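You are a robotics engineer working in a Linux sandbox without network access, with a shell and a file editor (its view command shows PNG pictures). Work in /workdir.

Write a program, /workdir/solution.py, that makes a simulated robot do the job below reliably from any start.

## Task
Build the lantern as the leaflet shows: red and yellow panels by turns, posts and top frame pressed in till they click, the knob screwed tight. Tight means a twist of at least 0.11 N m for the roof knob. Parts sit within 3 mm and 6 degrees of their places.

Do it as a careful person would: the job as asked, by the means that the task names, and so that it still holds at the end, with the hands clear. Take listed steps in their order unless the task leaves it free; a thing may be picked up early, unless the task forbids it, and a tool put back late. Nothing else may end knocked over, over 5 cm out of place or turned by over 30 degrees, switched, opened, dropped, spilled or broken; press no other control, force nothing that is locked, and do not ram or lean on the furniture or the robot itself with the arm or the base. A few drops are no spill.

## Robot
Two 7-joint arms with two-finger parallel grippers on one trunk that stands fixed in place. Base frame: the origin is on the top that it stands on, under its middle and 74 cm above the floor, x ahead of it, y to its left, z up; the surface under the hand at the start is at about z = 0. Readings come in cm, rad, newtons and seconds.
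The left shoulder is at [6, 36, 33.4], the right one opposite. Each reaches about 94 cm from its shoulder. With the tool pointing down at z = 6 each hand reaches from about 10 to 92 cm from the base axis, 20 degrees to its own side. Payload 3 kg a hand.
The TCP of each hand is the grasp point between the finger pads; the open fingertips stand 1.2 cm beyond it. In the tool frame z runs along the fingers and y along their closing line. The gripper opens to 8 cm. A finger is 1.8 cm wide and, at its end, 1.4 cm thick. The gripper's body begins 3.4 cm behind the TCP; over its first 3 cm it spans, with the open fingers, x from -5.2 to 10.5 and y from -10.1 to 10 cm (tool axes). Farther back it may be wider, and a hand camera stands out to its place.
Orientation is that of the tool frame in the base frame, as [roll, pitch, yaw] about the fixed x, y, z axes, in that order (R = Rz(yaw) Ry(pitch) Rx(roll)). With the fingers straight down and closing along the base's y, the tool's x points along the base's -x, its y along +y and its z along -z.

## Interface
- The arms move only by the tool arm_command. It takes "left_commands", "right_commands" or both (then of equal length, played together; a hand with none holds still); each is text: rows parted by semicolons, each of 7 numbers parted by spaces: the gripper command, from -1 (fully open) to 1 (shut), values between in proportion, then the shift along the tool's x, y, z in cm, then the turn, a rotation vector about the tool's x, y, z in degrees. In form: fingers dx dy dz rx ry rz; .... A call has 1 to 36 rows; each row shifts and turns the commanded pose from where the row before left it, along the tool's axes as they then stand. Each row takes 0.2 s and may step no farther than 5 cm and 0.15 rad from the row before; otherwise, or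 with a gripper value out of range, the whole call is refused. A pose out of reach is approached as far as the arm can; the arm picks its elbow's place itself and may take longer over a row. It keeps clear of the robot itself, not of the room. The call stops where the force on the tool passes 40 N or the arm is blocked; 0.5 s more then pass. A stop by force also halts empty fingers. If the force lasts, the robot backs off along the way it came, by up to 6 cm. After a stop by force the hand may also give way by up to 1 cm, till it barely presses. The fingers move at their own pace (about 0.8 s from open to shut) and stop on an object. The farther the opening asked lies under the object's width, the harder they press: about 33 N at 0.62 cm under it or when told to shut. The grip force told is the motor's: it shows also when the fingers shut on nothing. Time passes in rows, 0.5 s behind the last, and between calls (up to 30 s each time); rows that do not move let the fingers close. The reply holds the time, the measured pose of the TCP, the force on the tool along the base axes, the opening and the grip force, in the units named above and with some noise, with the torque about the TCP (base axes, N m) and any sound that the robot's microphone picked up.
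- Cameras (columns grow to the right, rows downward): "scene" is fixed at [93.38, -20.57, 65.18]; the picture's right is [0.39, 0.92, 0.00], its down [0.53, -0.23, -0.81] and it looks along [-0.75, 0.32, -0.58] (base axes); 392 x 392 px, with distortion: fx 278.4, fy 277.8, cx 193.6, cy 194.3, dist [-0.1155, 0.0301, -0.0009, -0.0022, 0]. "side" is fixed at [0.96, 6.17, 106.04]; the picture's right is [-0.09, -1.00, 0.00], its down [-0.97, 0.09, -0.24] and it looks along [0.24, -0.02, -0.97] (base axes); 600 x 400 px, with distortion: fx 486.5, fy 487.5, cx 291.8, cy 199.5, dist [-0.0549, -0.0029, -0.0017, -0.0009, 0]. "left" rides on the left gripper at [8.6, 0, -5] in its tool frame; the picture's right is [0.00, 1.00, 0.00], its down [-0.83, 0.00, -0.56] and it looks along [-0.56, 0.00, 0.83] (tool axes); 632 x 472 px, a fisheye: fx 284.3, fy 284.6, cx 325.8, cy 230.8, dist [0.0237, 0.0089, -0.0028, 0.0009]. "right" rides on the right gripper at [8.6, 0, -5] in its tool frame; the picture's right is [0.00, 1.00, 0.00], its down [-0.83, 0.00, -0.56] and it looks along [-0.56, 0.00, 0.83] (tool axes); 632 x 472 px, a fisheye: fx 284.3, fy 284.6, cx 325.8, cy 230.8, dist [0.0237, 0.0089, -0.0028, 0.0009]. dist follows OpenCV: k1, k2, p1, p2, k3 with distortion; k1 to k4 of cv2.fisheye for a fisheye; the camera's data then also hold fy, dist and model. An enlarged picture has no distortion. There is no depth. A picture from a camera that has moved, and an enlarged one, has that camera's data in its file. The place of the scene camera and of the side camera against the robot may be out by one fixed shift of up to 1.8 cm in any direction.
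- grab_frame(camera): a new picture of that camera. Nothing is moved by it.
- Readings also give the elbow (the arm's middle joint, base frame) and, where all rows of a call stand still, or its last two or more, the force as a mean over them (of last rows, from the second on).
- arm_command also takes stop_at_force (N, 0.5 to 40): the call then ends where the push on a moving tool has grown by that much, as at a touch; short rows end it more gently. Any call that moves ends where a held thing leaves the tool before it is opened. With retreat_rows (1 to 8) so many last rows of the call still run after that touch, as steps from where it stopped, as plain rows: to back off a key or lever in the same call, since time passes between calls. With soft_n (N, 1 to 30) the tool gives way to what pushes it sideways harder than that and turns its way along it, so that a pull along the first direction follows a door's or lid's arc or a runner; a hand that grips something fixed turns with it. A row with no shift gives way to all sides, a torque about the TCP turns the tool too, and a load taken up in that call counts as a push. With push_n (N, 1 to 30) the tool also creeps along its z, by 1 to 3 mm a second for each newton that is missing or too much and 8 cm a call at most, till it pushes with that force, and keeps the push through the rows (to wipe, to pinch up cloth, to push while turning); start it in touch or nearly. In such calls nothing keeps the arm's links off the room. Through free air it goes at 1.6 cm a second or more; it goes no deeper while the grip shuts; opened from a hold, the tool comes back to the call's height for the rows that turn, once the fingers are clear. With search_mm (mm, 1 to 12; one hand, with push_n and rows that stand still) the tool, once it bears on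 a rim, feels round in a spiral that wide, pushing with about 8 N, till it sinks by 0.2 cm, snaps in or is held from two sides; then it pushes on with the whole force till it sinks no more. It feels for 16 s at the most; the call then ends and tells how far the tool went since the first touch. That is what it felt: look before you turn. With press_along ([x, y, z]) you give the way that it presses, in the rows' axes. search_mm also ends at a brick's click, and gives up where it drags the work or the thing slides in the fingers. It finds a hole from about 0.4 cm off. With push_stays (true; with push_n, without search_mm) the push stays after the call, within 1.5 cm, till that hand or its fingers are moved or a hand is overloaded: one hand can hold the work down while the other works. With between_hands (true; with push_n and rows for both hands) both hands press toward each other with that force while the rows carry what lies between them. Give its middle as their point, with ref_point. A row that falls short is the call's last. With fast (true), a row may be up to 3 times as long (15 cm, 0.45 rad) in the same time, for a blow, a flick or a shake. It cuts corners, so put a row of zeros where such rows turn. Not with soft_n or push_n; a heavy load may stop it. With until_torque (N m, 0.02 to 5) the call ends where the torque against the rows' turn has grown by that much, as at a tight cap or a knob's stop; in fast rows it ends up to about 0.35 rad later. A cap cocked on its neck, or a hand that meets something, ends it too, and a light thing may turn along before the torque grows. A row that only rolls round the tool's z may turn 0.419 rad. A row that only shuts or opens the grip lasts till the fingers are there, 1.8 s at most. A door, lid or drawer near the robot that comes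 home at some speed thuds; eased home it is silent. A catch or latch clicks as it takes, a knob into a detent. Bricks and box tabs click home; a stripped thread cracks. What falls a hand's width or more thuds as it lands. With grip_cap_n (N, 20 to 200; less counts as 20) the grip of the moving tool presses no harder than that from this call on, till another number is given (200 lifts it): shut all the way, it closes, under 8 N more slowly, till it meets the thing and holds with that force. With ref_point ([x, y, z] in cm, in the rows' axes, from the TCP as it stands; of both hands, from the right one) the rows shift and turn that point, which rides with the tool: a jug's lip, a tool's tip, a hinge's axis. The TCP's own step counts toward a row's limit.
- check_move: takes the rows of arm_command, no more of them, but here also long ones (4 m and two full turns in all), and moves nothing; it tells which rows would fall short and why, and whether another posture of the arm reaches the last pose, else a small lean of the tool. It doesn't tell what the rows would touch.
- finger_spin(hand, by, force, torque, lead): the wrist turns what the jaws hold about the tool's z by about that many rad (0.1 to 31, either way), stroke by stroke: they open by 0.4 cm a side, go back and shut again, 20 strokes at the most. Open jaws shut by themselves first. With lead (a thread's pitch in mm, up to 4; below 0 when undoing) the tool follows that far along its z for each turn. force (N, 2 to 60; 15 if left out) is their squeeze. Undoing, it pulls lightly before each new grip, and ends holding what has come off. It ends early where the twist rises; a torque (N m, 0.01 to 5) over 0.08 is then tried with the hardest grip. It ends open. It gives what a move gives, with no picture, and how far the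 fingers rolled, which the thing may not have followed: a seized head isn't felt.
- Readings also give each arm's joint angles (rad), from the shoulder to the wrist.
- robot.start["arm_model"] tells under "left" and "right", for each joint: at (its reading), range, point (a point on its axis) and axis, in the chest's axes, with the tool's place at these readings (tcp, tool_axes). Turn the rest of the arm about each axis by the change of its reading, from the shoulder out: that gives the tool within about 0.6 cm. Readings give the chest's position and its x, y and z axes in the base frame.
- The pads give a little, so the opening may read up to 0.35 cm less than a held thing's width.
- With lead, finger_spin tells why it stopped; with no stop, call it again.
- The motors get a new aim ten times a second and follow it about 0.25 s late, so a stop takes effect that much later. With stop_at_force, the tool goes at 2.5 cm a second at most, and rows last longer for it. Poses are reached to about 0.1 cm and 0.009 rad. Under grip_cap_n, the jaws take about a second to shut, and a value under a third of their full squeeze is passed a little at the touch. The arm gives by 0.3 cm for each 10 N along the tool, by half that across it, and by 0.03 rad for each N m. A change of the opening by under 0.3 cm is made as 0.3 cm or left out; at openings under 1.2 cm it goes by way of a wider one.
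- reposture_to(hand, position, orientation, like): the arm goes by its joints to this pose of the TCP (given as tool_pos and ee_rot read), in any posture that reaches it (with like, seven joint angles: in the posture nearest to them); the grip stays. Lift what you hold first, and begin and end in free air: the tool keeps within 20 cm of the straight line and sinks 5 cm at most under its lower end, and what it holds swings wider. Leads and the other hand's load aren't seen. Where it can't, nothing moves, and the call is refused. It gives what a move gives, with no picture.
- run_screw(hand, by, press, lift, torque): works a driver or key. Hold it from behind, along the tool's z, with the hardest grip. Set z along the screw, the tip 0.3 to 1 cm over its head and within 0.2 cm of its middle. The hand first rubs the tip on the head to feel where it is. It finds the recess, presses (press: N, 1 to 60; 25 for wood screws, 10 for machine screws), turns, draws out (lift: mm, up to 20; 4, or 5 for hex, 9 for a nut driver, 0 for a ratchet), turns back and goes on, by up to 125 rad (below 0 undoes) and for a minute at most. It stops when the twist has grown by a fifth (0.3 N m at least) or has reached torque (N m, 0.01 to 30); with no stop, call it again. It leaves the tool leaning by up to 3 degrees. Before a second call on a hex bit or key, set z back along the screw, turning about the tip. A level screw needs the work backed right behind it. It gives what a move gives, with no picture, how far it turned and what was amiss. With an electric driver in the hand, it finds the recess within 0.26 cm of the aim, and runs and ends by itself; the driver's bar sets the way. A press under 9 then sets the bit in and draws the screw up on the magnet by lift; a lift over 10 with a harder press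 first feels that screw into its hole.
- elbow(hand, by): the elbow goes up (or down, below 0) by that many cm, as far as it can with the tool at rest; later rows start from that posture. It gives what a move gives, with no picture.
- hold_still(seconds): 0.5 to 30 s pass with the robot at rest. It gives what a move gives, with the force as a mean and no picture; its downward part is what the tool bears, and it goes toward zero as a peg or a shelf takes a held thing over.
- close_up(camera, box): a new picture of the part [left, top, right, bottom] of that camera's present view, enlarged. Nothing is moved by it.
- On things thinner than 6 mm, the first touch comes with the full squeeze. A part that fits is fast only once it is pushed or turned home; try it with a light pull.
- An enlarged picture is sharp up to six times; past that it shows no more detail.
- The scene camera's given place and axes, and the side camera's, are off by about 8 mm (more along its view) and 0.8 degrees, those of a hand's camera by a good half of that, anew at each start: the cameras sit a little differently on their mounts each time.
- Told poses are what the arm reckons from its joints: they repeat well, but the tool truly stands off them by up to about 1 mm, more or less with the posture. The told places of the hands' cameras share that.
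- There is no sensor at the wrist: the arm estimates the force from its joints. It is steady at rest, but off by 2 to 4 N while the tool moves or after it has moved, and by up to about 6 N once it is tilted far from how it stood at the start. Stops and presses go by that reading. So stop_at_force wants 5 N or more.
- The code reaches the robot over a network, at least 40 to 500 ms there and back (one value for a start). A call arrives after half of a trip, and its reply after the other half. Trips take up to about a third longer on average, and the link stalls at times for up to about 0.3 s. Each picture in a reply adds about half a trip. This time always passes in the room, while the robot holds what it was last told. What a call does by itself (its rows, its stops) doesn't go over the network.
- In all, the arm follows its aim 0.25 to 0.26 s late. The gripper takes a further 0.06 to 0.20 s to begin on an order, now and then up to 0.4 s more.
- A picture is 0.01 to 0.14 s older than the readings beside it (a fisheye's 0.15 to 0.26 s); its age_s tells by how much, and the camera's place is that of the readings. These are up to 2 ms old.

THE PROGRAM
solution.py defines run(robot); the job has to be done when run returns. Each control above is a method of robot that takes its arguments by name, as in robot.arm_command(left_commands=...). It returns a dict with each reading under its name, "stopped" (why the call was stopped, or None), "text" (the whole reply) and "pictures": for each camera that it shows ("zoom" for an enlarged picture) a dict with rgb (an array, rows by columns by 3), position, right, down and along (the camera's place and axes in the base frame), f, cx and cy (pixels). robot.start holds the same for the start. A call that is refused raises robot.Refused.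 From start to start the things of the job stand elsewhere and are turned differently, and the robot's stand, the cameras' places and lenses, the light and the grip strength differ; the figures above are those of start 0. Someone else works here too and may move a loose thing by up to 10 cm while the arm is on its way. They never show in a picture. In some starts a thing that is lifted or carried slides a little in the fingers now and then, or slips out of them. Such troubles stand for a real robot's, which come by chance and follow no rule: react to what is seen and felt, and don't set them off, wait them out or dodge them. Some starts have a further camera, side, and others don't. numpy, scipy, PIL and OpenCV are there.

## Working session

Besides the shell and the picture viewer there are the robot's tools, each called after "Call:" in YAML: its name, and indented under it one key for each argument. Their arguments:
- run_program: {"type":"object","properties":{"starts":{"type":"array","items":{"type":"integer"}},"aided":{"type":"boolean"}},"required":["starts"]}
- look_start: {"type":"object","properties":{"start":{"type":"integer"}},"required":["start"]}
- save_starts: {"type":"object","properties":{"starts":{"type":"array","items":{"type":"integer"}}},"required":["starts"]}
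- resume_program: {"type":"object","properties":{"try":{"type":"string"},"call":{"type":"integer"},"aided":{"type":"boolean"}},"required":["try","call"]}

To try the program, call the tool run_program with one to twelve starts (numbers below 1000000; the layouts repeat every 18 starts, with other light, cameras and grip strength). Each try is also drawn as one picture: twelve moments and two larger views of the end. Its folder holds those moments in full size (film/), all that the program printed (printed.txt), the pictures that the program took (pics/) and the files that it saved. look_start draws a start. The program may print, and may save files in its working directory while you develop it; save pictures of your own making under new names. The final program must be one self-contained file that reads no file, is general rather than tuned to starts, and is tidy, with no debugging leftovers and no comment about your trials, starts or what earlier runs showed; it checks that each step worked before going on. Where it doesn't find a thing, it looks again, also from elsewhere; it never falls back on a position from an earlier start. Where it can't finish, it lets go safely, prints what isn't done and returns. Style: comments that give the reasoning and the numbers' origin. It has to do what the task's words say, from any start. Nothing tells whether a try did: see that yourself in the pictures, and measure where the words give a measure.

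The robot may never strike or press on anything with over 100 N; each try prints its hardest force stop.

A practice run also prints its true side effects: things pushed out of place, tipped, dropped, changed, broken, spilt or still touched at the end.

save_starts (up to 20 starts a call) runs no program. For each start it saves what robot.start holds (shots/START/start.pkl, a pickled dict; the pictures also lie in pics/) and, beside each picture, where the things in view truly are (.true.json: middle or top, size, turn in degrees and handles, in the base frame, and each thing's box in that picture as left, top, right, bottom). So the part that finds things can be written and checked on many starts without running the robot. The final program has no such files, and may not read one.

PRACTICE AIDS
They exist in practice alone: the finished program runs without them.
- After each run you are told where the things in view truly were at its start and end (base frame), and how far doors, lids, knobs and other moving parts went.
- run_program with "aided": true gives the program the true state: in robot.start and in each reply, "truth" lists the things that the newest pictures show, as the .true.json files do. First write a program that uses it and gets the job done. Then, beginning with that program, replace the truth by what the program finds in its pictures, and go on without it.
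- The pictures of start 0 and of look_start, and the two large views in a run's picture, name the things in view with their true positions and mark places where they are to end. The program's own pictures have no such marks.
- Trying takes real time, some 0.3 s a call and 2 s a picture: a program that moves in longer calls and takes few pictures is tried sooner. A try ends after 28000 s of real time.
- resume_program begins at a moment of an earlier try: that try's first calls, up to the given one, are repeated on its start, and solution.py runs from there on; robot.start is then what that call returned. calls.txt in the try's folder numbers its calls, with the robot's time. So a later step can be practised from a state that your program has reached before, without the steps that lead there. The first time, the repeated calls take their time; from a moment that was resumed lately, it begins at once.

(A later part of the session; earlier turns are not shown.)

```bash
cd /workdir && sed -n 1,290p src/6_planner.py
```

```text
# ------------------------------------------------------------------------------------------------
# Choosing arms, grips and routes
# ------------------------------------------------------------------------------------------------

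class Unfinished(Exception):
    """The job can't go on."""


class Setback(Exception):
    """A step went wrong, and is to be tried again after a new look."""


# One way to move a part: the arm, the tool's pose at the pick, the part's pose in the tool frame,
# the part's width and the jaws' opening, the part's pose at the goal, and its seat on the base
# (None if it is only set down).
Way = namedtuple("Way", "arm tool hold width opening goal seat")

LOOK_DISTANCE = 7.0     # a part is measured from this far before its grip
FINGER_ROOM = 0.6       # beside the part, for each open finger
CRUISE = 26.0           # at this height a held post passes over the standing ones, and the fingers over the knob


def in_the_open(pose):
    """Whether the hand is clear of the pedestals however it turns."""
    return pose[0, 3] > 28 or abs(pose[1, 3]) > 62


def crowding(gap, least, ample):
    """A cost that is 0 with an ample gap, rises to 3 at the least allowed, and is infinite below."""
    return np.where(gap < least, np.inf, 3 * np.clip((ample - gap) / (ample - least), 0, 1) ** 2)


def squared(pose):
    """A lying round part's pose, spun about its own axis till its y is level."""
    if abs(pose[2, 2]) > 0.9:
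        return pose
    level = unit(np.cross(UP, pose[:3, 2]))
    out = pose.copy()
    out[:3, :2] = np.c_[np.cross(level, pose[:3, 2]), level]
    return out


class Planner:
    def __init__(self, arms, table):
        self.arms, self.table = arms, table
        self.busy = set(arms)       # the arms that aren't parked

    def obstacles(self, *without):
        """Things that have been seen only from afar may stand 0.5 cm off."""
        return np.vstack([MAST, self.table.racks] + [thing.spheres + [0, 0, 0, 0.5 * (not thing.known)]
                                                     for thing in self.table.things if thing not in without])

    def costs(self, arm, tools, width, obstacles):
        """How awkward each tool pose is; infinite where it can't be taken."""
        costs = np.full(len(tools), np.inf)
        keep = np.flatnonzero((tools[:, 2, 2] < 0.1)
                              & (lowest(tools, width) > self.table.floor(tools[:, :3, 3]) - 0.03))
        if not len(keep):
            return costs
        strain, _, links = arm.postures(tools[keep])
        # The robot keeps its wrists about 18 cm from its pedestals' axes.
        clear = cdist(links[:, :3].reshape(-1, 3), PEDESTALS[:, :3]).reshape(len(keep), -1).min(1)
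        strain += 3 * np.clip((23 - clear) / 6, 0, 1.6) ** 2
        strain += crowding(pedestal_room(tools[keep]), -0.2, 2.5) + crowding(hand_gaps(tools[keep], width, PEDESTALS), 0.3, 1.5)
        strain += 0.04 * np.maximum(0, length(tools[keep, :2, 3] - arm.shoulder[:2]) - 45)
        keep, links, strain = (values[np.isfinite(strain)] for values in (keep, links, strain))
        if not len(keep):
            return costs
        tall = obstacles[obstacles[:, 2] > 4]
        room = (cdist(links.reshape(-1, 3), tall[:, :3]) - tall[:, 3]).min(1).reshape(len(keep), -1)
        room = np.minimum(room, links[..., 2] - 1.5).min(1) - 6.0       # the links' radius
        lean = np.arccos(np.clip(-tools[keep, 2, 2], -1, 1))
        costs[keep] = (strain + 1.0 * lean ** 2 + 1.0 * lean + crowding(room, 0.0, 5.0)
                       + crowding(hand_gaps(tools[keep], width, obstacles), 0.15, 1.3))
        return costs

    # ---- routes. A load is a (thing, way) pair, or None for an empty hand.

    def room_along(self, poses, load):
        """The least gap on a path for the hand and for its load."""
        poses = subdivided(poses, 3, 10)
        thing, way = load or (None, None)
        obstacles = np.vstack([self.obstacles(thing), PEDESTALS])
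        gaps = [hand_gaps(poses, way.width if load else OPEN, obstacles).min(), pedestal_room(poses).min() + 2]
        if load:
            gaps += [sphere_gap(moved_balls(pose @ way.hold, thing.kind.spheres), obstacles) for pose in poses]
        return min(gaps)

    def ways_out(self, arm, pose, height, load=None):
        """Paths from the pose up and out into the open, where the hand is free to turn; the
        roomiest first. Beside a pedestal the hand may have to rise only a little, or to back off
        along its fingers, so as to pass under the shoulder. And a wrist that rises past its own
        shoulder folds the elbow up to its stop, unless the flange keeps 33 cm from it."""
        paths, flange = [], -20.7 * pose[:3, 2]
        for rise, back in ((height, 0), (11, 0), (3, 9), (7, 0), (3, 0), (3, 4), (0, 4), (0, 0))[:6 if load else 8]:
            lifted = raised(pose, np.clip(height - pose[2, 3], 0, rise))
            clear = lifted @ shift(0, 0, -back)
            x, y, z = clear[:3, 3]
            y = arm.side * np.clip(arm.side * y, -18, 66)
            unfolded = arm.shoulder[0] - flange[0] + np.sqrt(max(0, 33 ** 2 - (y + flange[1] - arm.shoulder[1]) ** 2))
            outside = clear.copy()
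            outside[:3, 3] = min(52, max(x, 32, unfolded * (height >= CRUISE))), y, max(z, height)
            paths.append([lifted, clear, outside] if back else [lifted, outside])
            if height < CRUISE or in_the_open(pose) and x > unfolded - 3:
                return paths
        rooms = np.array([min(3.0, self.room_along(path, load)) for path in paths])
        return [paths[k] for k in np.argsort(-rooms, kind="stable")[:5] if rooms[k] > min(0.8, rooms.max() - 0.1)]

    def routes(self, arm, start, goal, load=None):
        """Yields routes at the least height that keeps clear of everything on the way across."""
        roll = arm.reading("joint angles")[6] if np.allclose(start, arm.pose) else None

        def through(out, back):
            return [*out, *arm.swing(out[-1], back[-1], roll), *back[-2::-1], goal]

        if load:
            # It is carried low where there is room, so that it doesn't fall far if it slips out.
            thing, way = load
            hang = max(end[2, 3] - apply(end @ way.hold, thing.kind.spheres[:, :3])[:, 2].min() for end in (start, goal))
            for height in (height for height in (hang + 6.5, hang + 11.5) if height < CRUISE):
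                path = through(*(self.ways_out(arm, end, height, load)[0] for end in (start, goal)))
                if self.room_along(path[:-1], load) > 1.5 and np.isfinite(
                        self.costs(arm, subdivided(path[:-1], 6, 20), way.width, self.obstacles(thing))).all():
                    yield path
                    break
        for height in (CRUISE, 32, 40):
            outs, backs = (self.ways_out(arm, end, height, load) for end in (start, goal))
            if self.room_along([outs[0][-1], *arm.swing(outs[0][-1], backs[0][-1], roll)], load) > 2.0:
                break
        for i, j in sorted(np.ndindex(len(outs), len(backs)), key=sum)[:8]:
            yield through(outs[i], backs[j])

    def route(self, arm, goal, load=None):
        """The first route from where the arm stands that the robot confirms, or None."""
        return next((path for path in self.routes(arm, arm.pose, goal, load) if arm.reaches(path)), None)

    def withdraw(self, arm, height=CRUISE, load=None):
        """Takes the hand up into the open; if no other way is free, then back the way it came."""
        for _ in range(4):
            outs = self.ways_out(arm, arm.pose, height, load)
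            if arm.way_back and length(arm.way_back[0][:3, 3] - arm.pose[:3, 3]) < 10:
                outs.append(arm.way_back)
            out = next((out for out in outs if arm.reaches(out)), None)
            if out and not arm.follow(out) or not self.work_loose(arm, load):
                return

    def work_loose(self, arm, load):
        """For an arm that is caught between its own limits: of the short moves in all directions,
        makes the one that gains the most room from the shoulders. Returns whether there was one."""
        def freedom(path):
            points = apply(path[-1], np.outer([0, -20.7], UP))
            return np.hypot(points[:, 0] - 6, np.abs(points[:, 1]) - 36).sum() + 0.5 * points[0, 2]

        start = arm.pose
        paths = [[raised(start, rise), shift(*step) @ raised(start, rise)] for rise in (0, 2.5)
                 for step in np.vstack([circle(size, slope * size, 8) for size in (4, 9) for slope in (-0.5, 0, 0.6)])]
        least = min(0.5, self.room_along([start, start], load) - 0.1)
        for path in sorted(paths, key=freedom, reverse=True)[:60]:
            if path[-1][2, 3] > min(start[2, 3] - 0.1, 12) and self.room_along(path, load) > least and arm.reaches(path):
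                note("LOOSE", arm.name, describe(start), describe(path[-1]))  #DEV
                arm.follow(path, stop_at_force=12)
                return True
        return False

    def untwist(self, arm, load=None):
        """Brings a wandered elbow back up. That swings the hand, so it is done high over the table."""
        self.withdraw(arm, 40, load)
        if arm.pose[2, 3] > 37:
            pose = arm.pose if load else downward(heading(arm.pose[:3, 3] - arm.shoulder))
            pose[:3, 3] = 42, arm.pose[1, 3], 40
            arm.reposture(pose)
        note("UNTWIST", arm.name, describe(arm.pose), arm.reading("joint angles"))  #DEV

    def park(self, arm):
        """Swings the arm out to its own side, where it leaves the whole table to the other."""
        place = shift(14, 76 * arm.side, 38) @ downward(80 * arm.side)
        self.withdraw(arm, 38)
        if arm.pose[2, 3] > 35:
            arm.reposture(place)
        if not arm.is_at(place):
            self.travel(arm, place)
        self.busy.remove(arm)

    def use(self, arm):
        """Parks the other arm, and draws this one out of a tight place. Arms with a load stay."""
        for other in self.arms:
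            if other is not arm and other in self.busy and not other.shut:
                self.park(other)
        if arm in self.busy and not arm.shut:
            if not in_the_open(arm.pose):
                self.withdraw(arm)
            if arm.twisted:
                note("twisted", arm.reading("joint angles"))  #DEV
                self.untwist(arm)

    def travel(self, arm, goal, load=None):
        path = self.route(arm, goal, load)
        stopped = arm.follow(path) if path else "out of reach"
        if stopped == "out of reach":
            note("REPOSTURE", arm.link.readings["text"][:200])  #DEV
            self.untwist(arm, load)
            path = self.route(arm, goal, load)
            stopped = arm.follow(path) if path else stopped
        note("travel", arm.name, describe(goal), step_between(arm.pose, goal), stopped, "via z%.0f" % max(p[2, 3] for p in path or [goal]))  #DEV
        if stopped or not arm.is_at(goal):
            raise Setback(f"the {arm.name} arm didn't get through")
        outside = [k for k, pose in enumerate(path) if in_the_open(pose)]
        arm.way_back = [] if in_the_open(goal) else path[max(outside, default=0):][::-1]

    def go(self, arm, goal):
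        self.use(arm)
        self.busy.add(arm)
        self.travel(arm, goal)

    def aside(self, arm, tool, step, held=None):
        """The tool pose moved by the level part of the step or by its opposite, whichever is easier."""
        sides = np.array([shift(*way * length(step) * unit(step * [1, 1, 0])) @ tool for way in (-1, 1)])
        costs = self.costs(arm, sides, OPEN, self.obstacles(held))
        return sides[np.argmin(np.minimum(costs, 50) + 0.02 * length(sides[:, :3, 3] - arm.shoulder))]

    def lookout(self, thing, way):
        """Where the hand stands to measure the thing: straight before its grip, or beside that
        place if the thing is edge-on or hidden from there."""
        look = backed(way.tool, LOOK_DISTANCE)
        eye = (look @ way.arm.camera)[:3, 3]
        if thing.kind.facing(thing.pose, eye) < 0.5:
            return self.aside(way.arm, look, 5 * thing.pose[:3, 1])
        if hidden(eye, thing.spheres[:, :3], self.table.spheres(thing) + [0, 0, 0, 0.1]).mean() > 0.8:
            return self.aside(way.arm, look, 8 * look[:3, 1])
        return look

    def overlooking(self, arm, tool, rise):
        """A leaning hand's camera looks past what lies under it. So that hand rises, to lift its
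        load over the posts, and stands back till the lantern is well within its picture."""
        for back in range(0, 21, 3):
            pose = shift(*(rise * (back > 0) * UP - back * unit(tool[:3, 2] * [1, 1, 0]))) @ tool
            x, _, z = (inverse(pose) @ self.table.lantern.pose)[:3, 3] - arm.camera[:3, 3]
            if tool[2, 2] < -0.9 or 3 < np.degrees(np.arctan2(-x, z)) < 55:
                break
        return pose

    def first_reachable(self, options):
        """Goes to the cheapest of (cost, arm, tool pose) that the robot can reach; returns the arm."""
        for cost, arm, tool in sorted(options, key=lambda option: option[0])[:12]:
            self.use(arm)
            if np.isfinite(cost) and self.route(arm, tool):
                self.go(arm, tool)
                return arm
        raise Setback("no place to look from")

    def go_and_see(self, thing, earlier=(), holder=None):
        """Brings a hand camera to where it sees the thing freely, from another side than the earlier
        views, and returns its arm. If one arm holds the thing, the other looks from its own side."""
        sight = unit(np.array([-0.35, 0.0, 1.0]))       # in the tool frame; it passes the fingers
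        near = (24 if holder else 16) + np.ptp(thing.spheres[:, :3], axis=0).max()
        tools = np.array([downward(yaw, pitch) for yaw in range(0, 360, 30) for pitch in (-15, 0, 20, 45, 65)] * 2)
        distances = np.repeat([near, near + 10], len(tools) // 2)
        eyes = thing.middle - distances[:, None] * (tools[:, :3, :3] @ sight)
        tools[:, :3, 3] = eyes - tools[:, :3, :3] @ self.arms[0].camera[:3, 3]
        obstacles = np.vstack([self.obstacles(), holder.spheres if holder else NO_BALLS])
        blockers = np.vstack([self.obstacles(thing), PEDESTALS, holder.spheres if holder else NO_BALLS])
        blockers = blockers[length(blockers[:, :3] - thing.middle) < near + 20]
        costs = 12 * np.array([hidden(eye, thing.spheres[:, :3], blockers).mean() for eye in eyes])
        costs += 0.1 * (distances - near) + 10 * (1 - thing.kind.facing(thing.pose, eyes))
        costs += crowding(hand_gaps(tools, OPEN, obstacles), 2.5, 5.0)
        for view in earlier:
            costs += [0.15 * max(0, 40 - angle_between(eye - thing.middle, view.eye - thing.middle)) for eye in eyes]
        if holder:
            costs[holder.side * (thing.middle[1] - tools[:, 1, 3]) < 12] = np.inf
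        options = []
        for arm in (arm for arm in self.arms if arm is not holder):
            total = costs + self.costs(arm, tools, OPEN, obstacles) + (arm not in self.busy)
            options += [(cost, arm, tool) for cost, tool in zip(total, tools)]
        return self.first_reachable(options)

    # ---- grips and goals

    def picks(self, thing, *without):
        """Ways to take the thing, with their costs; they have no goal yet."""
        kind, obstacles = thing.kind, self.obstacles(thing, *without)
        if isinstance(kind, Panel) and abs(thing.pose[2, 1]) > 0.9:
            # A flat panel is only 0.3 cm thick, so the fingertips may touch what it lies on.
            obstacles[obstacles[:, 2] + obstacles[:, 3] < thing.middle[2] + 0.4, 3] -= 0.45
        pose, fallen = thing.pose if kind.period else squared(thing.pose), thing.pose[2, 2] < 0.9
        # A light part that lies free turns into line as the jaws close, so they may come askew.
        slews = (0, -15, 15, -30, 30) if kind in (KNOB, POST) and abs(pose[2, 2]) < 0.3 else (0,)
        # What lies on another thing may leave the fingertips only 0.3 cm to go past its middle.
        depths = (np.inf, 0.3) if fallen and kind.small else (np.inf,)
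        found = []
```

```bash
cd /workdir && sed -n 290,540p src/6_planner.py
```

```text
        found = []
        for grip, slew, depth in itertools.product(kind.grips + (kind.spare_grips if fallen else []), slews, depths):
            opening = min(OPEN, max(1.4, grip.width + 2 * FINGER_ROOM + 0.06 * abs(slew)))
            turned = shift(*thing.middle) @ turn("z", slew) @ shift(*-thing.middle) @ pose
            spun = np.array([turned @ turn("z", spin) @ grip.frame for spin in grip.spins])
            tilts = np.array([downward(0, tilt) for tilt in range(-180, 180, 10 if in_the_open(pose) else 5)])
            tools = (spun @ tilts[:, None]).reshape(-1, 4, 4)
            # A low part is taken as deep as the top under it lets the fingertips go; a flat one
            # with the fingertips on that top.
            floor = self.table.floor(tools[:, :3, 3])
            floor += 0.15 * (tools[:, 2, 3] > floor + 0.4)
            if tools[0, 2, 3] - depth < floor[0] + 0.2 and np.isfinite(depth):
                continue
            lift = np.maximum(0, np.maximum(floor, tools[:, 2, 3] - depth) - lowest(tools, opening))
            tools[:, 2, 3] += lift
            slant = np.abs(tools[:, 2, 1])
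            fits = np.flatnonzero((lift < 1.4) & (slant < (0.75 if kind.period else 0.35)) & (tools[:, 2, 2] < 0.1))
            fits = fits[hand_gaps(tools[fits], opening, thing.spheres) > 0.1]
            if not len(fits):
                continue
            gaps = [hand_gaps(np.array([backed(tool, distance) for tool in tools[fits]]), opening, obstacles)
                    for distance in (2.0, 4.5, LOOK_DISTANCE)]
            on_the_way = crowding(np.min(gaps, axis=0), 0.15, 0.6)
            for arm in self.arms:
                costs = np.full(len(tools), np.inf)
                costs[fits] = self.costs(arm, tools[fits], opening, obstacles) + on_the_way
                costs += grip.cost + 5 * lift + 5 * slant + abs(slew) / 12 + 0.3 * (arm not in self.busy)
                for row in np.arange(len(tools)).reshape(len(tilts), -1):
                    found += [(costs[k], Way(arm, tools[k], inverse(tools[k]) @ turned, grip.width, opening, None, None))
                              for k in row[np.argsort(costs[row])[:4]] if np.isfinite(costs[k])]
        return found

    def goals(self, thing, seats):
        """Where the thing may go: groups of (cost, pose, seat), the cheapest first in each.
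        Setting it down for a new grip costs extra."""
        kind, extra = thing.kind, 6.0 + 6 * thing.set_down
        spots = self.free_spots(thing) if kind.small else []
        upright = self.stand_goals(thing) if kind in self.table.stands else self.upright_goals(thing, spots)
        # A panel is laid down again only once it can then be stood up.
        lying = [] if seats and self.at_rack_end(thing) else self.lying_goals(thing, spots)
        groups = [[(extra + cost, pose, None) for cost, pose in sorted(group, key=lambda goal: goal[0])]
                  for group in (upright, lying)]
        return [group for group in ([(0.0, self.table.lantern.pose @ seat, seat) for seat in seats], *groups) if group]

    def at_rack_end(self, thing):
        """A panel that lies flat is stood up by a hand that leans far, and that has room only at
        the rack's far end. Returns what stands there, if the thing is such a panel."""
        if isinstance(thing.kind, Panel) and not self.table.racked(thing):
            end = max(self.table.stands[thing.kind], key=lambda stand: stand[0, 3])
            return next((other for other in self.table.things if self.table.racked(other)
                         and length(other.pose[:3, 3] - end[:3, 3]) < 1.2), None)
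        return None

    def stand_goals(self, thing):
        """The rack's free places. Those farthest from the robot leave the most grips open."""
        stands, others = sorted(self.table.stands[thing.kind], key=lambda stand: -stand[0, 3]), self.table.spheres()
        if self.table.racked(thing) and any(other.pose[2, 2] < 0.9 for other in self.table.of(RED) + self.table.of(YELLOW)):
            del stands[0]       # kept for the fallen panel
        free = [stand for stand in stands if sphere_gap(moved_balls(stand, thing.kind.spheres), others) > 0.3]
        return [(0.7 * k, stand) for k, stand in enumerate(free)]

    def upright_goals(self, thing, spots):
        """Standing it on a free spot is of use if it doesn't stand now, or stands elsewhere. The
        knob rights itself from 20 degrees, as it would tip only from 33."""
        leans = [(0, 0)] + [(lean, yaw) for lean in (10, 20) for yaw in ALL_ROUND if thing.kind is KNOB]
        return [(lean / 10, shift(*spot) @ shift(0, 0, 0.86 * np.sin(np.radians(lean))) @ turn("z", yaw) @ turn("y", lean))
                for spot in spots if thing.pose[2, 2] < 0.9 or length((spot - thing.middle)[:2]) > 10
                for lean, yaw in leans]

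    def lying_goals(self, thing, spots):
        """What is upside down has to lie first; anything else is laid down only as a last resort.
        It is laid so that a hand that leans over its top end by 45 degrees can take it up again."""
        kind, rise = thing.kind, thing.pose[2, 2]
        if rise > 0.9 and kind not in self.table.stands:
            return []
        poses = [shift(*spot) @ turn("z", yaw) @ kind.centred(rest)
                 for spot in spots for yaw in range(0, 360, 30) for rest in kind.rests[1:]]
        poses = [pose for pose in poses if length(pose[:3, 3] - thing.pose[:3, 3]) > 4 or pose[:3, 2] @ thing.pose[:3, 2] < 0.7]
        if not poses:
            return []
        tools = np.array([shift(*(pose @ kind.grips[0].frame)[:2, 3], max(pose[2, 3], self.table.floor(pose[None, :3, 3])[0] + 1.6))
                          @ downward(heading(pose[:3, 2]), 45) for pose in poses])
        obstacles, rack = self.obstacles(thing), self.table.stands.get(kind)
        costs = np.min([self.costs(arm, tools, 5.6, obstacles) for arm in self.arms
                        if not rack or arm.side * rack[0][1, 3] > 0], axis=0)       # the one that reaches the rack
        costs += 4 if rise < -0.5 else 10 + 8 * max(rise, 0)
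        return [(cost, pose) for cost, pose in zip(costs, poses)
                if np.isfinite(cost) and sphere_gap(moved_balls(pose, kind.spheres), obstacles) > 1]

    def free_spots(self, thing):
        """The roomiest flat spot before each arm and between the two, not so near to an arm that
        its elbow would have to fold."""
        spots = self.table.spots((16, 47), (-54, 55), 3)
        spots = spots[length(np.abs(spots[:, :2]) - self.arms[0].shoulder[:2]) > 30]
        obstacles = self.obstacles(thing)
        room = cdist(spots[:, :2], obstacles[:, :2]) - obstacles[:, 3]
        merit = np.minimum(room.min(1), 7) + 0.3 * np.minimum(room[:, obstacles[:, 2] > 3].min(1), 20)
        merit -= 0.05 * length(np.abs(spots[:, :2]) - (40, 25))
        best = [np.argmax(np.where(np.abs(spots[:, 1] - y) <= 18, merit, -np.inf)) for y in (-36, 0, 36)]
        return [spots[k] for k in best if room[k].min() > 4]

    def places(self, thing, way, goals):
        """The way completed by each of the best goals of a group, with their costs."""
        kind, options = thing.kind, []
        spins = np.array([turn("z", spin) for spin in range(0, 360, kind.period or 15)])
        for cost, pose, seat in goals:
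            # The jaws have to open level, or one of them would shove the part.
            slant = np.abs((pose @ spins @ inverse(way.hold))[:, 2, 1])
            level = slant < min(0.2, slant.min() + 0.03)
            options += [(cost, pose @ spin, None if seat is None else seat @ spin) for spin in spins[level]]
        if not options:
            return []
        poses = np.array([pose for _, pose, _ in options])
        tools = poses @ inverse(way.hold)
        # The fingertips have to stay above the top. A part that is laid down may fall the last bit.
        lift = np.maximum(0, 0.1 + self.table.floor(tools[:, :3, 3]) - lowest(tools, way.width))
        poses[:, 2, 3] += lift
        costs = self.costs(way.arm, poses @ inverse(way.hold), max(1.4, way.width + 2 * FINGER_ROOM), self.obstacles(thing))
        costs += [cost for cost, _, _ in options] + np.where(lift > 1.1 * (poses[:, 2, 2] < 0.5), np.inf, 3 * lift)
        if kind is KNOB and options[0][2] is not None:
            costs[tools[:, 2, 2] > -0.996] = np.inf       # it is screwed on by turning about the tool's axis
        return [(costs[k], way._replace(goal=poses[k], seat=options[k][2]))
                for k in np.argsort(costs)[:4] if np.isfinite(costs[k])]

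    def approach(self, thing, way):
        """A path to the way's pick that the robot confirms, or None."""
        self.use(way.arm)
        paths = (path + [backed(way.tool, LOOK_DISTANCE), way.tool]
                 for path in self.routes(way.arm, way.arm.pose, self.lookout(thing, way)))
        return next((path for path in paths if way.arm.reaches(path)), None)

    def delivers(self, thing, way, approach):
        """Whether the robot can go on from the end of the approach to the way's goal."""
        tool = way.goal @ inverse(way.hold)
        paths = self.routes(way.arm, approach[-1], raised(tool, thing.kind.fitting.hover), (thing, way))
        return any(way.arm.reaches([*approach, *path, tool]) for path in paths)

    def choose(self, thing, seats):
        """The cheapest way to move the thing that the robot confirms, or None. Goals are worked out
        only for the picks that come to the front of the queue."""
        groups, order = self.goals(thing, seats), itertools.count()
        queue = [(cost + goals[0][0], next(order), 0, way, goals) for cost, way in self.picks(thing) for goals in groups]
        heapq.heapify(queue)
        refused = []        # tool poses that the robot can't reach; those like them are put off
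        while queue and len(refused) < 40:
            cost, _, delay, way, goals = heapq.heappop(queue)
            arm, ends = way.arm, [way.tool] + ([] if way.goal is None else [way.goal @ inverse(way.hold)])
            apart = [length(step_between(end, pose) * [0.1, 0.1, 0.1, 1, 1, 1])
                     for other, pose in refused + 3 * thing.failed if other is arm for end in ends]
            doubt = 0.7 * sum(gap < 0.45 for gap in apart)
            if min(apart, default=1) < 1e-6:
                continue
            if doubt > delay:
                heapq.heappush(queue, (cost + doubt - delay, next(order), doubt, way, goals))
            elif way.goal is None:
                for extra, whole in self.places(thing, way, goals):
                    heapq.heappush(queue, (cost - goals[0][0] + extra, next(order), delay, whole, None))
            else:
                approach = self.approach(thing, way)
                if approach and self.delivers(thing, way, approach):
                    note("WAY", round(cost, 1), arm.name, describe(way.tool), "->", describe(ends[1]), way.seat is not None, way.width)  #DEV
                    return way
                note(" way?", round(cost, 1), arm.name, describe(way.tool), "->", describe(ends[1]), bool(approach), arm.link.readings["text"][:170])  #DEV
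                refused.append((arm, ends[bool(approach)]))
        return None

    def in_the_way(self, thing):
        """A small part that has to move before the thing can, or None."""
        others = [other for other in self.table.things if other is not thing and other.kind.small]
        options = []
        for cost, way in sorted(self.picks(thing, *others), key=lambda option: option[0])[:80]:
            path = np.array([backed(way.tool, distance) for distance in (0, 3.5, LOOK_DISTANCE)])
            blocking = [other for other in others if hand_gaps(path, way.opening, other.spheres).min() < 0.7]
            if blocking:
                options.append((cost + 5 * len(blocking), way, blocking))
        for _, way, blocking in sorted(options, key=lambda option: option[0])[:20]:
            if self.approach(thing, way):
                return min(blocking, key=lambda other: length(other.middle - thing.middle))
        return None

    def drag_steps(self, thing):
        """Level steps for a fallen part, the best first, with their costs: for what the part would
        run into, and for how hard it would be to take where it ends, however it has turned by then."""
        steps = np.vstack([circle(distance, 0, 16) for distance in (4, 7, 11, 15)])
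        obstacles, along = self.obstacles(thing), heading(thing.pose[:3, 2])
        ends = (thing.middle + steps) * [1, 1, 0]
        ends[:, 2] = self.table.floor(ends) + 1.6
        tools = np.array([shift(*end) @ downward(along + swing + flip, pitch) for end in ends
                          for swing in (-25, 25) for flip in (0, 180) for pitch in (0, 45)])
        grips = np.min([self.costs(arm, tools, 5.6, obstacles) for arm in self.arms], axis=0)
        costs = np.minimum(grips.reshape(len(steps), 2, -1).min(2), 10).mean(1) + 0.15 * length(steps)
        near = np.vstack([obstacles, PEDESTALS])
        near = near[length(near[:, :3] - thing.middle) < 32]
        touch = min(0, sphere_gap(thing.spheres, near))
        for k, step in enumerate(steps):
            gaps = [sphere_gap(thing.spheres + np.r_[part * step, 0], near)
                    for part in np.linspace(0, 1, 1 + int(length(step)))[1:]]
            costs[k] += 2 * np.maximum(0, touch - np.array(gaps)).sum() ** 0.5
        costs += thing.stuck * RANDOM.random(len(steps))        # so that what failed isn't just repeated
        return [(costs[k], steps[k]) for k in np.argsort(costs)[:10]]

    def choose_drag(self, thing):
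        """The arm, the tool's pose on the thing and the step by which to drag it, or None."""
        # The fingertips go on its middle line, as they would tip it and slide off at an edge.
        spheres, points = thing.spheres, apply(thing.pose, np.outer([0.35, 0.7, 1, 1.3, 1.65], thing.kind.middle))
        for point in points:
            point[2] = spheres[length(spheres[:, :2] - point[:2]) < 1.0, 2:].sum(1).max(initial=point[2])
        tools = np.array([shift(*point) @ downward(yaw, pitch) @ shift(0.9 * np.sign(pitch), 0, -1.2)
                          for point in points for yaw in range(0, 360, 15) for pitch in (0, 25, 45, 60)])
        obstacles = self.obstacles(thing)
        free = hand_gaps(np.array([backed(tool, LOOK_DISTANCE) for tool in tools]), OPEN, obstacles) > 0.3
        tools = tools[free & (hand_gaps(shift(0, 0, 2) @ tools, 0, thing.spheres) > 0.2)]
        options, steps = [], self.drag_steps(thing)
        for arm in self.arms:
            costs = self.costs(arm, tools, 0, obstacles)
            best = [k for k in np.argsort(costs)[:60] if np.isfinite(costs[k])]
            for cost, step in steps if best else ():
                later = np.max([self.costs(arm, shift(*part * step) @ tools[best], 0, obstacles)
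                                for part in (0.25, 0.5, 0.75, 1)], axis=0)
                # Taken by its leading end, it trails behind the fingers.
                lead = (apply(tools[best], 1.2 * UP[None])[:, 0] - thing.middle) @ unit(step)
                totals = cost + 0.5 * np.maximum(costs[best], later) + 0.3 * np.abs(lead - 2)
                options += [(totals[k], arm, tools[best[k]], step) for k in np.argsort(totals)[:3]]
        for cost, arm, tool, step in sorted(options, key=lambda option: option[0])[:20]:
            self.use(arm)
            end = shift(*step) @ tool
            if np.isfinite(cost) and any(arm.reaches([*path, tool, end, backed(end, LOOK_DISTANCE)])
                                         for path in self.routes(arm, arm.pose, backed(tool, LOOK_DISTANCE))):
                note("DRAG", round(cost, 1), arm.name, describe(tool), step)  #DEV
                return arm, tool, step
        return None

    def still_fits(self, thing, way):
        """Whether the hand has room at the goal with the hold as it has turned out."""
        tool = way.goal @ inverse(way.hold)
        return np.isfinite(self.costs(way.arm, tool[None], way.width + 0.4, self.obstacles(thing))[0])

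    def choose_again(self, thing, way, seats):
        """A new goal for a thing that has shifted in the fingers."""
        options = [option for goals in self.goals(thing, seats) for option in self.places(thing, way, goals)]
        for _, whole in sorted(options, key=lambda option: option[0]):
            if self.delivers(thing, whole, [way.arm.pose]):
                return whole
        return None
```

```bash
cd /workdir && ls runs | grep 039; grep -n "SETBACK\|WAY\|=====\|way?" runs/039_start115/printed.txt | sed -n 1,120p | cut -c1-200
```

```text
039_start109
039_start115
039_start117
039_start118
039_start120
039_start125
```

```bash
cd /workdir && ls runs/039_start115 | head -20; cat dev/lg.py; cat src/0_dev.txt
```

```text
calls.txt
cp0071.pkl
cp0120.pkl
cp0162.pkl
cp0189.pkl
cp0215.pkl
cp0241.pkl
cp0267.pkl
cp0323.pkl
cp0340.pkl
cp0372.pkl
cp0402.pkl
cp0413.pkl
cp0430.pkl
cp0442.pkl
cp0456.pkl
cp0468.pkl
cp0482.pkl
cp0521.pkl
cp0528.pkl
import sys,re,glob
# lg.py run [from] [to] [-a]: compact log
a=[x for x in sys.argv[1:] if x!='-a']; full='-a' in sys.argv
d=sorted(glob.glob('/workdir/runs/'+a[0]+'*'))[0]; L=open(d+'/log.txt').read().splitlines()
i=next((k for k,l in enumerate(L) if len(a)>1 and re.search(a[1],l)),0)
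j=next((k for k,l in enumerate(L) if k>i and len(a)>2 and re.search(a[2],l)),len(L))
out=[]
for l in L[i:j]:
    if not full and re.search(r'settle |travel',l): continue
    l=re.sub(r'step \[.*\] share','sh',l); l=re.sub(r'dbt.*','',l)
    l=re.sub(r"stopped in row (\d+) \(\w+ hand\): the force on the tool changed by as much[^']*",r'F\1',l).replace('arm_command ','')
    l=re.sub(r' +',' ',l)
    if ' truth ' in l: out[-1]+=re.sub(r'.*err','err',l); continue
    if re.search(r"! \d+ \['F\d+'\]",l): continue
    out.append(l[:230])
print('\n'.join(out))

import pickle as _pickle, time as _time
_LOG = open("log.txt", "w"); _T0 = _time.time(); _N = [0]; _FITS = []
np.set_printoptions(precision=3, suppress=True, linewidth=200)
def note(*a):
    print("%4.0f" % (_time.time() - _T0), *[round(float(v), 3) if isinstance(v, (float, np.floating)) else v for v in a], file=_LOG, flush=True)
def describe(p):
    t = angle_between(p[:3, 2], UP)
    if t > 80 and p[2, 2] < 0.1 and abs(np.linalg.det(p[:3, :3])) > 0:
        return "(%.2f %.2f %.2f t%.1f h%.0f y%.0f)" % (*p[:3, 3], 180 - t, heading(-p[:3, 2]), heading(np.cross(p[:3, 1], UP)))
    return "(%.2f %.2f %.2f T%.1f y%.1f)" % (*p[:3, 3], t, heading(p[:3, 0]))
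def overlay(kind, prior, pose, fit, views, sigma, spheres, tag=""):
    _N[0] += 1
    note("  fit#%d" % _N[0], kind.name, tag, describe(pose), "step", fit.step[:3].round(2), np.degrees(fit.step[3:6]).round(1), "share %.2f n%d" % (fit.share, fit.count), "dbt", fit.doubt[:3].round(2))
    ims = []
    for v in views:
        im = v.picture["rgb"].copy()
        e = kind.outline(apply(inverse(pose), v.eye[None])[0]); P = apply(pose, e.points)
        for p, h in zip(v.project(P), hidden(v.eye, P, np.vstack([spheres, v.blockers]))):
            if abs(p).max() < 3000: cv2.circle(im, tuple(int(a) for a in p * 16), 14, (255, 0, 255) if h else (0, 255, 0), -1, cv2.LINE_AA, 4)
        ims.append(im)
    cv2.imwrite("fit%03d.jpg" % _N[0], np.hstack(ims)[..., ::-1], [cv2.IMWRITE_JPEG_QUALITY, 85])
    _FITS.append(dict(n=_N[0], kind=kind.name, tag=tag, prior=prior, pose=pose, sigma=sigma, spheres=spheres.astype(np.float32),
                      parts=[(k.name, s) for k, s in getattr(kind, "parts", [])],
                      views=[dict(number=v.number, pose=v.pose, told=v.told, blockers=v.blockers.astype(np.float32), truth=v.truth, tool=v.tool, meta={k: x for k, x in v.picture.items() if k != "rgb"}) for v in views]))
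    _pickle.dump(_FITS[-1], open("fit%03d.pkl" % _N[0], "wb"))
    t = views[-1].truth
    if t and tag == "" and kind.name == "lantern": note("      lean", [(o["name"][:4], o["tilt"]) for o in t if "panel" in o["name"] and length(np.array(o["centre"][:2]) - pose[:2, 3]) < 7], [(o["centre"], o["yaw"]) for o in t if "base" in o["name"]])
    if t and kind.name != "lantern":
        m = apply(pose, np.array([[0, 0, {"post": 6.05, "candle": 3.5, "candle holder": 1.4, "base": 1.2, "roof": 2.3, "knob": 1.9, "top frame": 3.4}.get(kind.name, 5.5)]]))[0]
        b = min(t, key=lambda o: length(np.array(o["centre"]) - m))
        note("      truth", b["name"], "err", (m - b["centre"]).round(2), "tilt", b["tilt"], "yaw", b["yaw"])
def checkpoint(b):
    t = b.table
    _pickle.dump(dict(things=[(x.kind.name, x.pose.tolist(), bool(x.known), x.set_down) for x in t.things], parts=[(k.name, p.tolist()) for k, p in t.lantern.kind.parts],
                      stands={k.name: np.array(v).tolist() for k, v in t.stands.items()}, arms=[(a.mount.tolist(), a.table.tolist(), a.fingers, a in b.planner.busy) for a in b.arms],
                      readings={k: np.array(v).tolist() for k, v in b.link.readings.items() if k.startswith(("left_", "right_", "clock"))}, count=b.link.count), open("cp%04d.pkl" % b.link.count, "wb"))
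```

```bash
cd /workdir && python3 dev/lg.py 039_start115 "===== red" "===== top" | grep -v "touch\|pressed\|gripped" | cut -c1-210 | head -110
```

```text
 465 ===== red panel (41.30 30.68 0.60 T0.0 y89.7) 576.1 call 372
 469 WAY 2.7 left (41.30 30.68 9.50 t0.0 h90 y-90) -> (27.79 -5.24 10.19 t0.1 h-60 y-88) True 0.3
 475 fit#43 red panel (41.37 30.63 0.60 T1.4 y89.6) sh 1.00 n50 
 487 fit#44 red panel framed (23.98 -5.44 16.33 T0.5 y91.2) sh 0.96 n44 
 488 fit#45 lantern (33.15 -4.86 0.04 T0.1 y31.4) sh 0.84 n635 
 512 fit#46 red panel (27.96 -4.96 1.19 T0.6 y91.6) sh 1.00 n60 
 512 ===== red panel (28.70 30.74 0.60 T0.0 y89.7) 629.6 call 402
 517 WAY 3.2 right (28.70 30.74 9.50 t0.0 h-90 y90) -> (35.64 -0.31 10.14 t0.1 h-108 y-29) True 0.3
 524 fit#47 red panel (28.69 30.42 0.59 T1.5 y90.0) sh 1.00 n50 
 525 SETBACK in this posture the arm couldn't lift the red panel out
 525 ===== red panel (28.69 30.42 0.59 T1.5 y90.0) 648.8 call 413
 525 twisted [ 0.583 0.925 0.84 1.407 -0.721 1.127 -0.03 ]
 528 UNTWIST right (42.05 18.02 40.01 t0.1 h-106 y63) [ 1.04 0.286 -0.068 1.515 0.021 1.34 -0.129]
 533 fit#48 red panel (28.71 30.41 0.59 T1.5 y90.0) sh 1.00 n50 
 535 way? 3.9 right (28.47 30.40 10.18 t1.5 h-177 y-90) -> (35.64 -0.31 10.84 t0.1 h-108 y-29) True right hand would fall short: row 10, 11 (row 10: the arm would meet the other arm; short by 7.7 cm and 0.0 rad
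 536 WAY 3.9 right (28.47 30.40 10.18 t1.5 h-177 y-90) -> (35.64 -0.31 10.84 t0.1 h-108 y151) True 0.3
 541 fit#49 red panel (28.75 30.41 0.59 T1.5 y89.9) sh 1.00 n50 
 541 SETBACK in this posture the arm couldn't lift the red panel out
 541 ===== red panel (28.75 30.41 0.59 T1.5 y89.9) 674.1 call 430
 546 fit#50 red panel (28.72 30.43 0.58 T1.5 y89.9) sh 1.00 n50 
 548 WAY 6.0 right (28.46 30.41 10.18 t1.5 h-177 y90) -> (35.64 -0.31 10.84 t0.1 h-108 y-29) True 0.3
 552 fit#51 red panel (28.72 30.43 0.58 T1.6 y90.0) sh 1.00 n50 
 553 SETBACK in this posture the arm couldn't lift the red panel out
 553 ===== red panel (28.72 30.43 0.58 T1.6 y90.0) 690.5 call 442
 558 fit#52 red panel (28.73 30.44 0.58 T1.4 y90.0) sh 1.00 n50 
 561 way? 6.0 right (28.49 30.43 10.17 t1.4 h-176 y-90) -> (35.64 -0.31 10.84 t0.1 h-108 y-29) True right hand would fall short: row 10, 11 (row 10: the arm would meet the other arm; short by 7.7 cm and 0.0 rad
 562 WAY 6.0 right (28.49 30.43 10.17 t1.4 h-176 y-90) -> (35.64 -0.31 10.84 t0.1 h-108 y151) True 0.3
 566 fit#53 red panel (28.71 30.42 0.58 T1.5 y90.0) sh 1.00 n50 
 566 SETBACK in this posture the arm couldn't lift the red panel out
 566 ===== red panel (28.71 30.42 0.58 T1.5 y90.0) 708.0 call 456
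 572 fit#54 red panel (28.72 30.43 0.57 T1.4 y90.0) sh 1.00 n50 
 574 WAY 8.0 right (28.49 30.42 10.17 t1.4 h-176 y90) -> (35.64 -0.31 10.84 t0.1 h-108 y-29) True 0.3
 578 fit#55 red panel (28.69 30.45 0.57 T1.6 y89.9) sh 1.00 n50 
 578 SETBACK in this posture the arm couldn't lift the red panel out
 578 ===== red panel (28.69 30.45 0.57 T1.6 y89.9) 724.8 call 468
 584 fit#56 red panel (28.74 30.44 0.57 T1.4 y89.9) sh 1.00 n50 
 588 way? 8.1 right (28.50 30.42 10.17 t1.4 h-176 y-90) -> (35.64 -0.31 10.84 t0.1 h-108 y-29) True right hand would fall short: row 10, 11 (row 10: the arm would meet the other arm; short by 7.5 cm and 0.0 rad
 589 WAY 8.1 right (28.50 30.42 10.17 t1.4 h-176 y-90) -> (35.64 -0.31 10.84 t0.1 h-108 y151) True 0.3
 594 fit#57 red panel (28.73 30.43 0.57 T1.5 y90.0) sh 1.00 n50 
 595 SETBACK in this posture the arm couldn't lift the red panel out
 595 ===== red panel (28.73 30.43 0.57 T1.5 y90.0) 742.6 call 482
 600 fit#58 red panel (28.71 30.41 0.57 T1.5 y90.0) sh 1.00 n50 
 602 WAY 8.9 right (28.44 30.39 10.86 t30.1 h-93 y90) -> (35.85 -9.31 11.53 t30.0 h31 y-149) True 0.3
 607 fit#59 red panel (28.75 30.48 0.56 T1.6 y90.6) sh 1.00 n50 
 627 fit#60 red panel framed (45.65 -8.04 16.44 T0.6 y-149.0) sh 0.89 n41 
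 629 fit#61 lantern (33.05 -5.03 0.05 T0.1 y31.4) sh 0.79 n343 
 649 fit#62 red panel (35.72 -9.51 1.24 T0.3 y-148.9) sh 0.85 n51 
 649 ===== red panel (24.50 30.76 0.60 T0.0 y89.7) 807.7 call 521
 652 WAY 8.6 right (24.50 30.76 10.90 t20.0 h-90 y90) -> (35.54 -0.49 11.56 t19.9 h152 y-29) True 0.3
 657 fit#63 red panel (24.50 30.49 0.59 T1.5 y90.1) sh 1.00 n50 
 657 SETBACK in this posture the arm couldn't lift the red panel out
 657 ===== red panel (24.50 30.49 0.59 T1.5 y90.1) 817.9 call 528
 664 fit#64 red panel (24.45 30.44 0.58 T1.4 y90.0) sh 1.00 n50 
 666 twisted [ 0.635 0.777 0.77 1.346 -0.272 1.279 -1.784]
 669 UNTWIST right (42.04 18.10 39.99 t0.2 h154 y64) [ 0.953 0.29 0.037 1.51 -0.016 1.342 -0.131]
 670 way? 9.7 right (24.20 30.42 10.88 t25.1 h-93 y-90) -> (35.54 -0.49 11.56 t24.9 h152 y151) False right hand would fall short: row 12 (row 12: the arm would meet the robot's body; short by 0.4 cm and 0.0 rad
 673 WAY 11.2 right (24.20 30.42 10.88 t30.1 h-92 y-90) -> (35.54 -0.49 11.56 t30.1 h-29 y-29) True 0.3
 679 fit#65 red panel (24.53 30.49 0.58 T1.5 y90.0) sh 1.00 n50 
 698 fit#66 red panel framed (37.46 3.01 16.29 T0.1 y151.6) sh 0.89 n41 
 699 fit#67 lantern (33.03 -4.95 0.04 T0.1 y31.7) sh 0.74 n278 
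 714 fit#68 red panel (35.47 -0.35 1.22 T0.1 y151.8) sh 1.00 n60 
 714 ===== yellow panel (45.50 30.66 0.60 T0.0 y89.7) 893.1 call 571
 718 WAY 0.6 left (45.50 30.66 9.50 t0.0 h-90 y90) -> (30.32 -0.55 10.15 t0.1 h-47 y32) True 0.3
 721 fit#69 yellow panel (45.52 30.56 0.60 T1.2 y90.0) sh 1.00 n50 
 732 fit#70 yellow panel framed (28.15 2.84 16.40 T0.4 y31.7) sh 0.80 n37 
 734 fit#71 lantern (33.12 -4.84 0.00 T0.2 y31.5) sh 0.80 n294 
 753 fit#72 yellow panel (30.38 -0.40 1.17 T0.5 y31.4) sh 1.00 n60 
 753 ===== yellow panel (37.10 30.70 0.60 T0.0 y89.7) 946.4 call 605
 757 WAY 3.3 right (37.10 30.70 9.50 t0.0 h-90 y90) -> (38.34 -4.72 10.09 t0.2 h-41 y91) True 0.3
 763 fit#73 yellow panel (37.14 30.44 0.60 T1.3 y90.0) sh 1.00 n50 
 778 fit#74 yellow panel framed (42.24 -4.65 16.25 T0.0 y91.1) sh 0.93 n43 
 780 fit#75 lantern (33.12 -5.04 0.01 T0.1 y31.6) sh 0.67 n265 
 808 fit#76 yellow panel (38.30 -4.90 1.21 T3.4 y91.6) sh 0.95 n35 
 808 LEANS
 822 fit#77 yellow panel (38.30 -4.91 1.21 T2.9 y91.6) sh 0.95 n35 
 822 LEANS
 839 fit#78 yellow panel (38.32 -4.93 1.21 T0.0 y91.6) sh 1.00 n41 
 839 ===== yellow panel (32.90 30.72 0.60 T0.0 y89.7) 1044.6 call 667
 840 twisted [-0.291 -0.264 1.197 2.662 0.436 0.62 -1.07 ]
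 843 UNTWIST right (42.03 -4.89 39.96 t0.1 h87 y49) [ 0.689 -0.258 0.023 2.178 0.003 1.223 -0.141]
 844 WAY 2.3 right (32.90 30.72 9.50 t0.0 h-90 y90) -> (30.64 -9.62 10.11 t0.1 h-139 y-28) True 0.3
 848 fit#79 yellow panel (32.94 30.41 0.59 T1.5 y89.9) sh 1.00 n50 
 865 fit#80 yellow panel framed (28.78 -13.17 16.20 T0.3 y-28.2) sh 0.93 n43 
 867 fit#81 lantern (33.09 -5.01 0.01 T0.1 y31.5) sh 0.75 n284 
 892 fit#82 yellow panel (30.57 -9.56 1.20 T0.4 y-28.6) sh 0.98 n43 
```

```bash
cd /workdir && sed -n 405,415p runs/039_start115/calls.txt | cut -c1-420; ls runs/039_start115 | grep -v "^cp\|^fit"
```

```text
405 636.6 s reposture_to
406 636.9 s check_move
407 637.2 s check_move
408 637.6 s check_move
409 646.6 s arm_command
410 647.5 s arm_command
411 648.8 s hold_still
412 649.1 s close_up
413 649.6 s check_move
414 650.0 s check_move
415 653.4 s arm_command
calls.txt
film
film.png
log.txt
pics
printed.txt
solution.py
```

```bash
cd /workdir && python3 dev/lg.py 039_start120 | grep -n "SETBACK\|UNTWIST\|LOOSE\|REPOST\|!" | cut -c1-250 | head -50; cat runs/039_start120/printed.txt; python3 dev/lg.py 039_start118 | grep -n "SETBACK\|UNTWIST\|LOOSE\|REPOST" | cut -c1-250 | head -50
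```

```text
15: 73 UNTWIST left (41.99 -0.73 40.02 t0.2 h-173 y-54) [ 0.757 -0.143 0.037 2.058 0.002 1.227 -0.148]
30: 119 ! 87 ["right hand out of reach, approached as far as the arm can: row 5 (row 5: the arm would meet the robot's body; "]
31: 119 REPOSTURE clock: 166.1
38: 124 UNTWIST right (41.92 8.90 40.03 t0.2 h121 y60) [ 0.897 0.045 -0.002 1.836 -0.003 1.262 -0.148]
44: 145 UNTWIST right (42.03 8.66 39.96 t0.0 h150 y60) [ 0.716 0.04 0.18 1.845 -0.009 1.258 -0.145]
74: 281 ! 204 ['heard: snap', 'F1']
83: 310 ! 227 ['heard: snap', 'F1']
91: 339 ! 254 ['heard: snap', 'F1']
102: 383 ! 295 ['heard: snap', 'F1']
106: 394 UNTWIST left (42.06 5.24 40.02 t0.2 h-177 y-50) [ 0.679 -0.267 0.026 2.185 0.005 1.222 -0.164]
128: 472 ! 390 ['heard: snap', 'F1']
140: 548 ! 450 ['heard: snap', 'F1']
144: 553 UNTWIST left (42.05 2.28 40.04 t0.1 h117 y-47) [ 0.716 -0.206 0.033 2.124 0.007 1.222 -0.072]
169: 671 SETBACK in this posture the arm couldn't lift the red panel out
196: 811 UNTWIST left (42.04 36.43 40.02 t0.2 h-151 y1) [-0.014 -0.632 0.002 2.492 0. 1.278 0. ]
236:1046 UNTWIST right (42.04 -0.88 39.97 t0.1 h143 y53) [ 0.737 -0.176 0.035 2.093 0.003 1.225 -0.152]
243:1078 SETBACK the top frame isn't where it was
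255:1137 ! 889 ['heard: snap', 'stopped in row 1 (right hand): the force on the tool passed its limit at 46 N (the readings are from after the']
259:1147 UNTWIST right (42.07 -0.97 40.05 t0.1 h143 y53) [ 0.74 -0.178 0.028 2.093 0.003 1.225 -0.154]
318:1742 ! 1100 ['stopped in row 11 (left hand): the torque grew by the amount asked; the commanded pose is now the measured one']
321:1750 ! 1108 ['stopped in row 3 (left hand): the torque grew by the amount asked; the commanded pose is now the measured one']
324:1757 ! 1113 ['stopped in row 4 (left hand): the torque grew by the amount asked; the commanded pose is now the measured one']
Trying again: in this posture the arm couldn't lift the red panel out.
Trying again: the top frame isn't where it was.
The right arm keeps its posture: it found no way there; nothing moved
The lantern is built.
15: 72 UNTWIST left (42.01 4.42 40.00 t0.1 h-141 y-51) [ 0.698 -0.25 0.021 2.169 0.003 1.222 -0.166]
35: 117 UNTWIST left (42.00 52.65 39.96 t0.1 h43 y31) [-0.421 -0.506 -0.01 2.4 -0.005 1.25 0.12 ]
52: 195 UNTWIST left (41.95 31.16 40.01 t0.0 h-96 y-6) [ 0.119 -0.621 0.012 2.485 0.009 1.278 0.019]
82: 303 UNTWIST left (42.01 -1.88 40.04 t0.2 h-28 y-56) [ 0.796 -0.115 0.014 2.025 0.003 1.236 -0.164]
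102: 375 UNTWIST left (42.00 7.41 39.96 t0.1 h46 y-44) [ 0.649 -0.309 0.017 2.227 0.007 1.223 -0.099]
112: 412 UNTWIST left (42.03 10.19 40.05 t0.2 h-164 y-45) [ 0.607 -0.361 0.014 2.276 0.002 1.225 -0.159]
122: 458 UNTWIST left (42.00 6.87 39.95 t0.1 h-10 y-48) [ 0.625 -0.297 0.051 2.217 0.017 1.225 -0.173]
140: 534 UNTWIST left (42.01 40.50 39.99 t0.2 h20 y8) [-0.124 -0.618 0. 2.482 0. 1.279 0.023]
166: 657 UNTWIST left (42.04 4.33 40.00 t0.1 h-12 y-51) [ 0.728 -0.246 -0.007 2.164 0. 1.225 -0.164]
208: 883 UNTWIST left (41.98 4.37 39.97 t0.2 h-23 y-51) [ 0.695 -0.248 0.024 2.166 0.007 1.225 -0.169]
230: 967 UNTWIST left (42.04 -17.99 39.99 t0.1 h26 y-64) [ 0.929 0.288 0.063 1.513 -0.017 1.34 -0.133]
241:1025 UNTWIST left (42.00 -11.10 40.01 t0.1 h-49 y-61) [ 0.787 0.101 0.138 1.766 -0.014 1.276 -0.138]
249:1143 LOOSE right (32.19 41.76 18.32 t45.0 h-120 y-120) (41.19 41.76 23.72 t45.0 h-120 y-120)
250:1155 LOOSE right (41.24 41.68 23.70 t45.0 h-120 y-120) (47.60 35.32 19.20 t45.0 h-120 y-120)
251:1161 LOOSE right (47.52 35.36 19.25 t45.0 h-120 y-120) (56.52 35.36 27.15 t45.0 h-120 y-120)
262:1203 UNTWIST left (42.02 53.74 39.98 t0.2 h88 y27) [-0.476 -0.492 0.016 2.388 0.01 1.246 0.007]
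```

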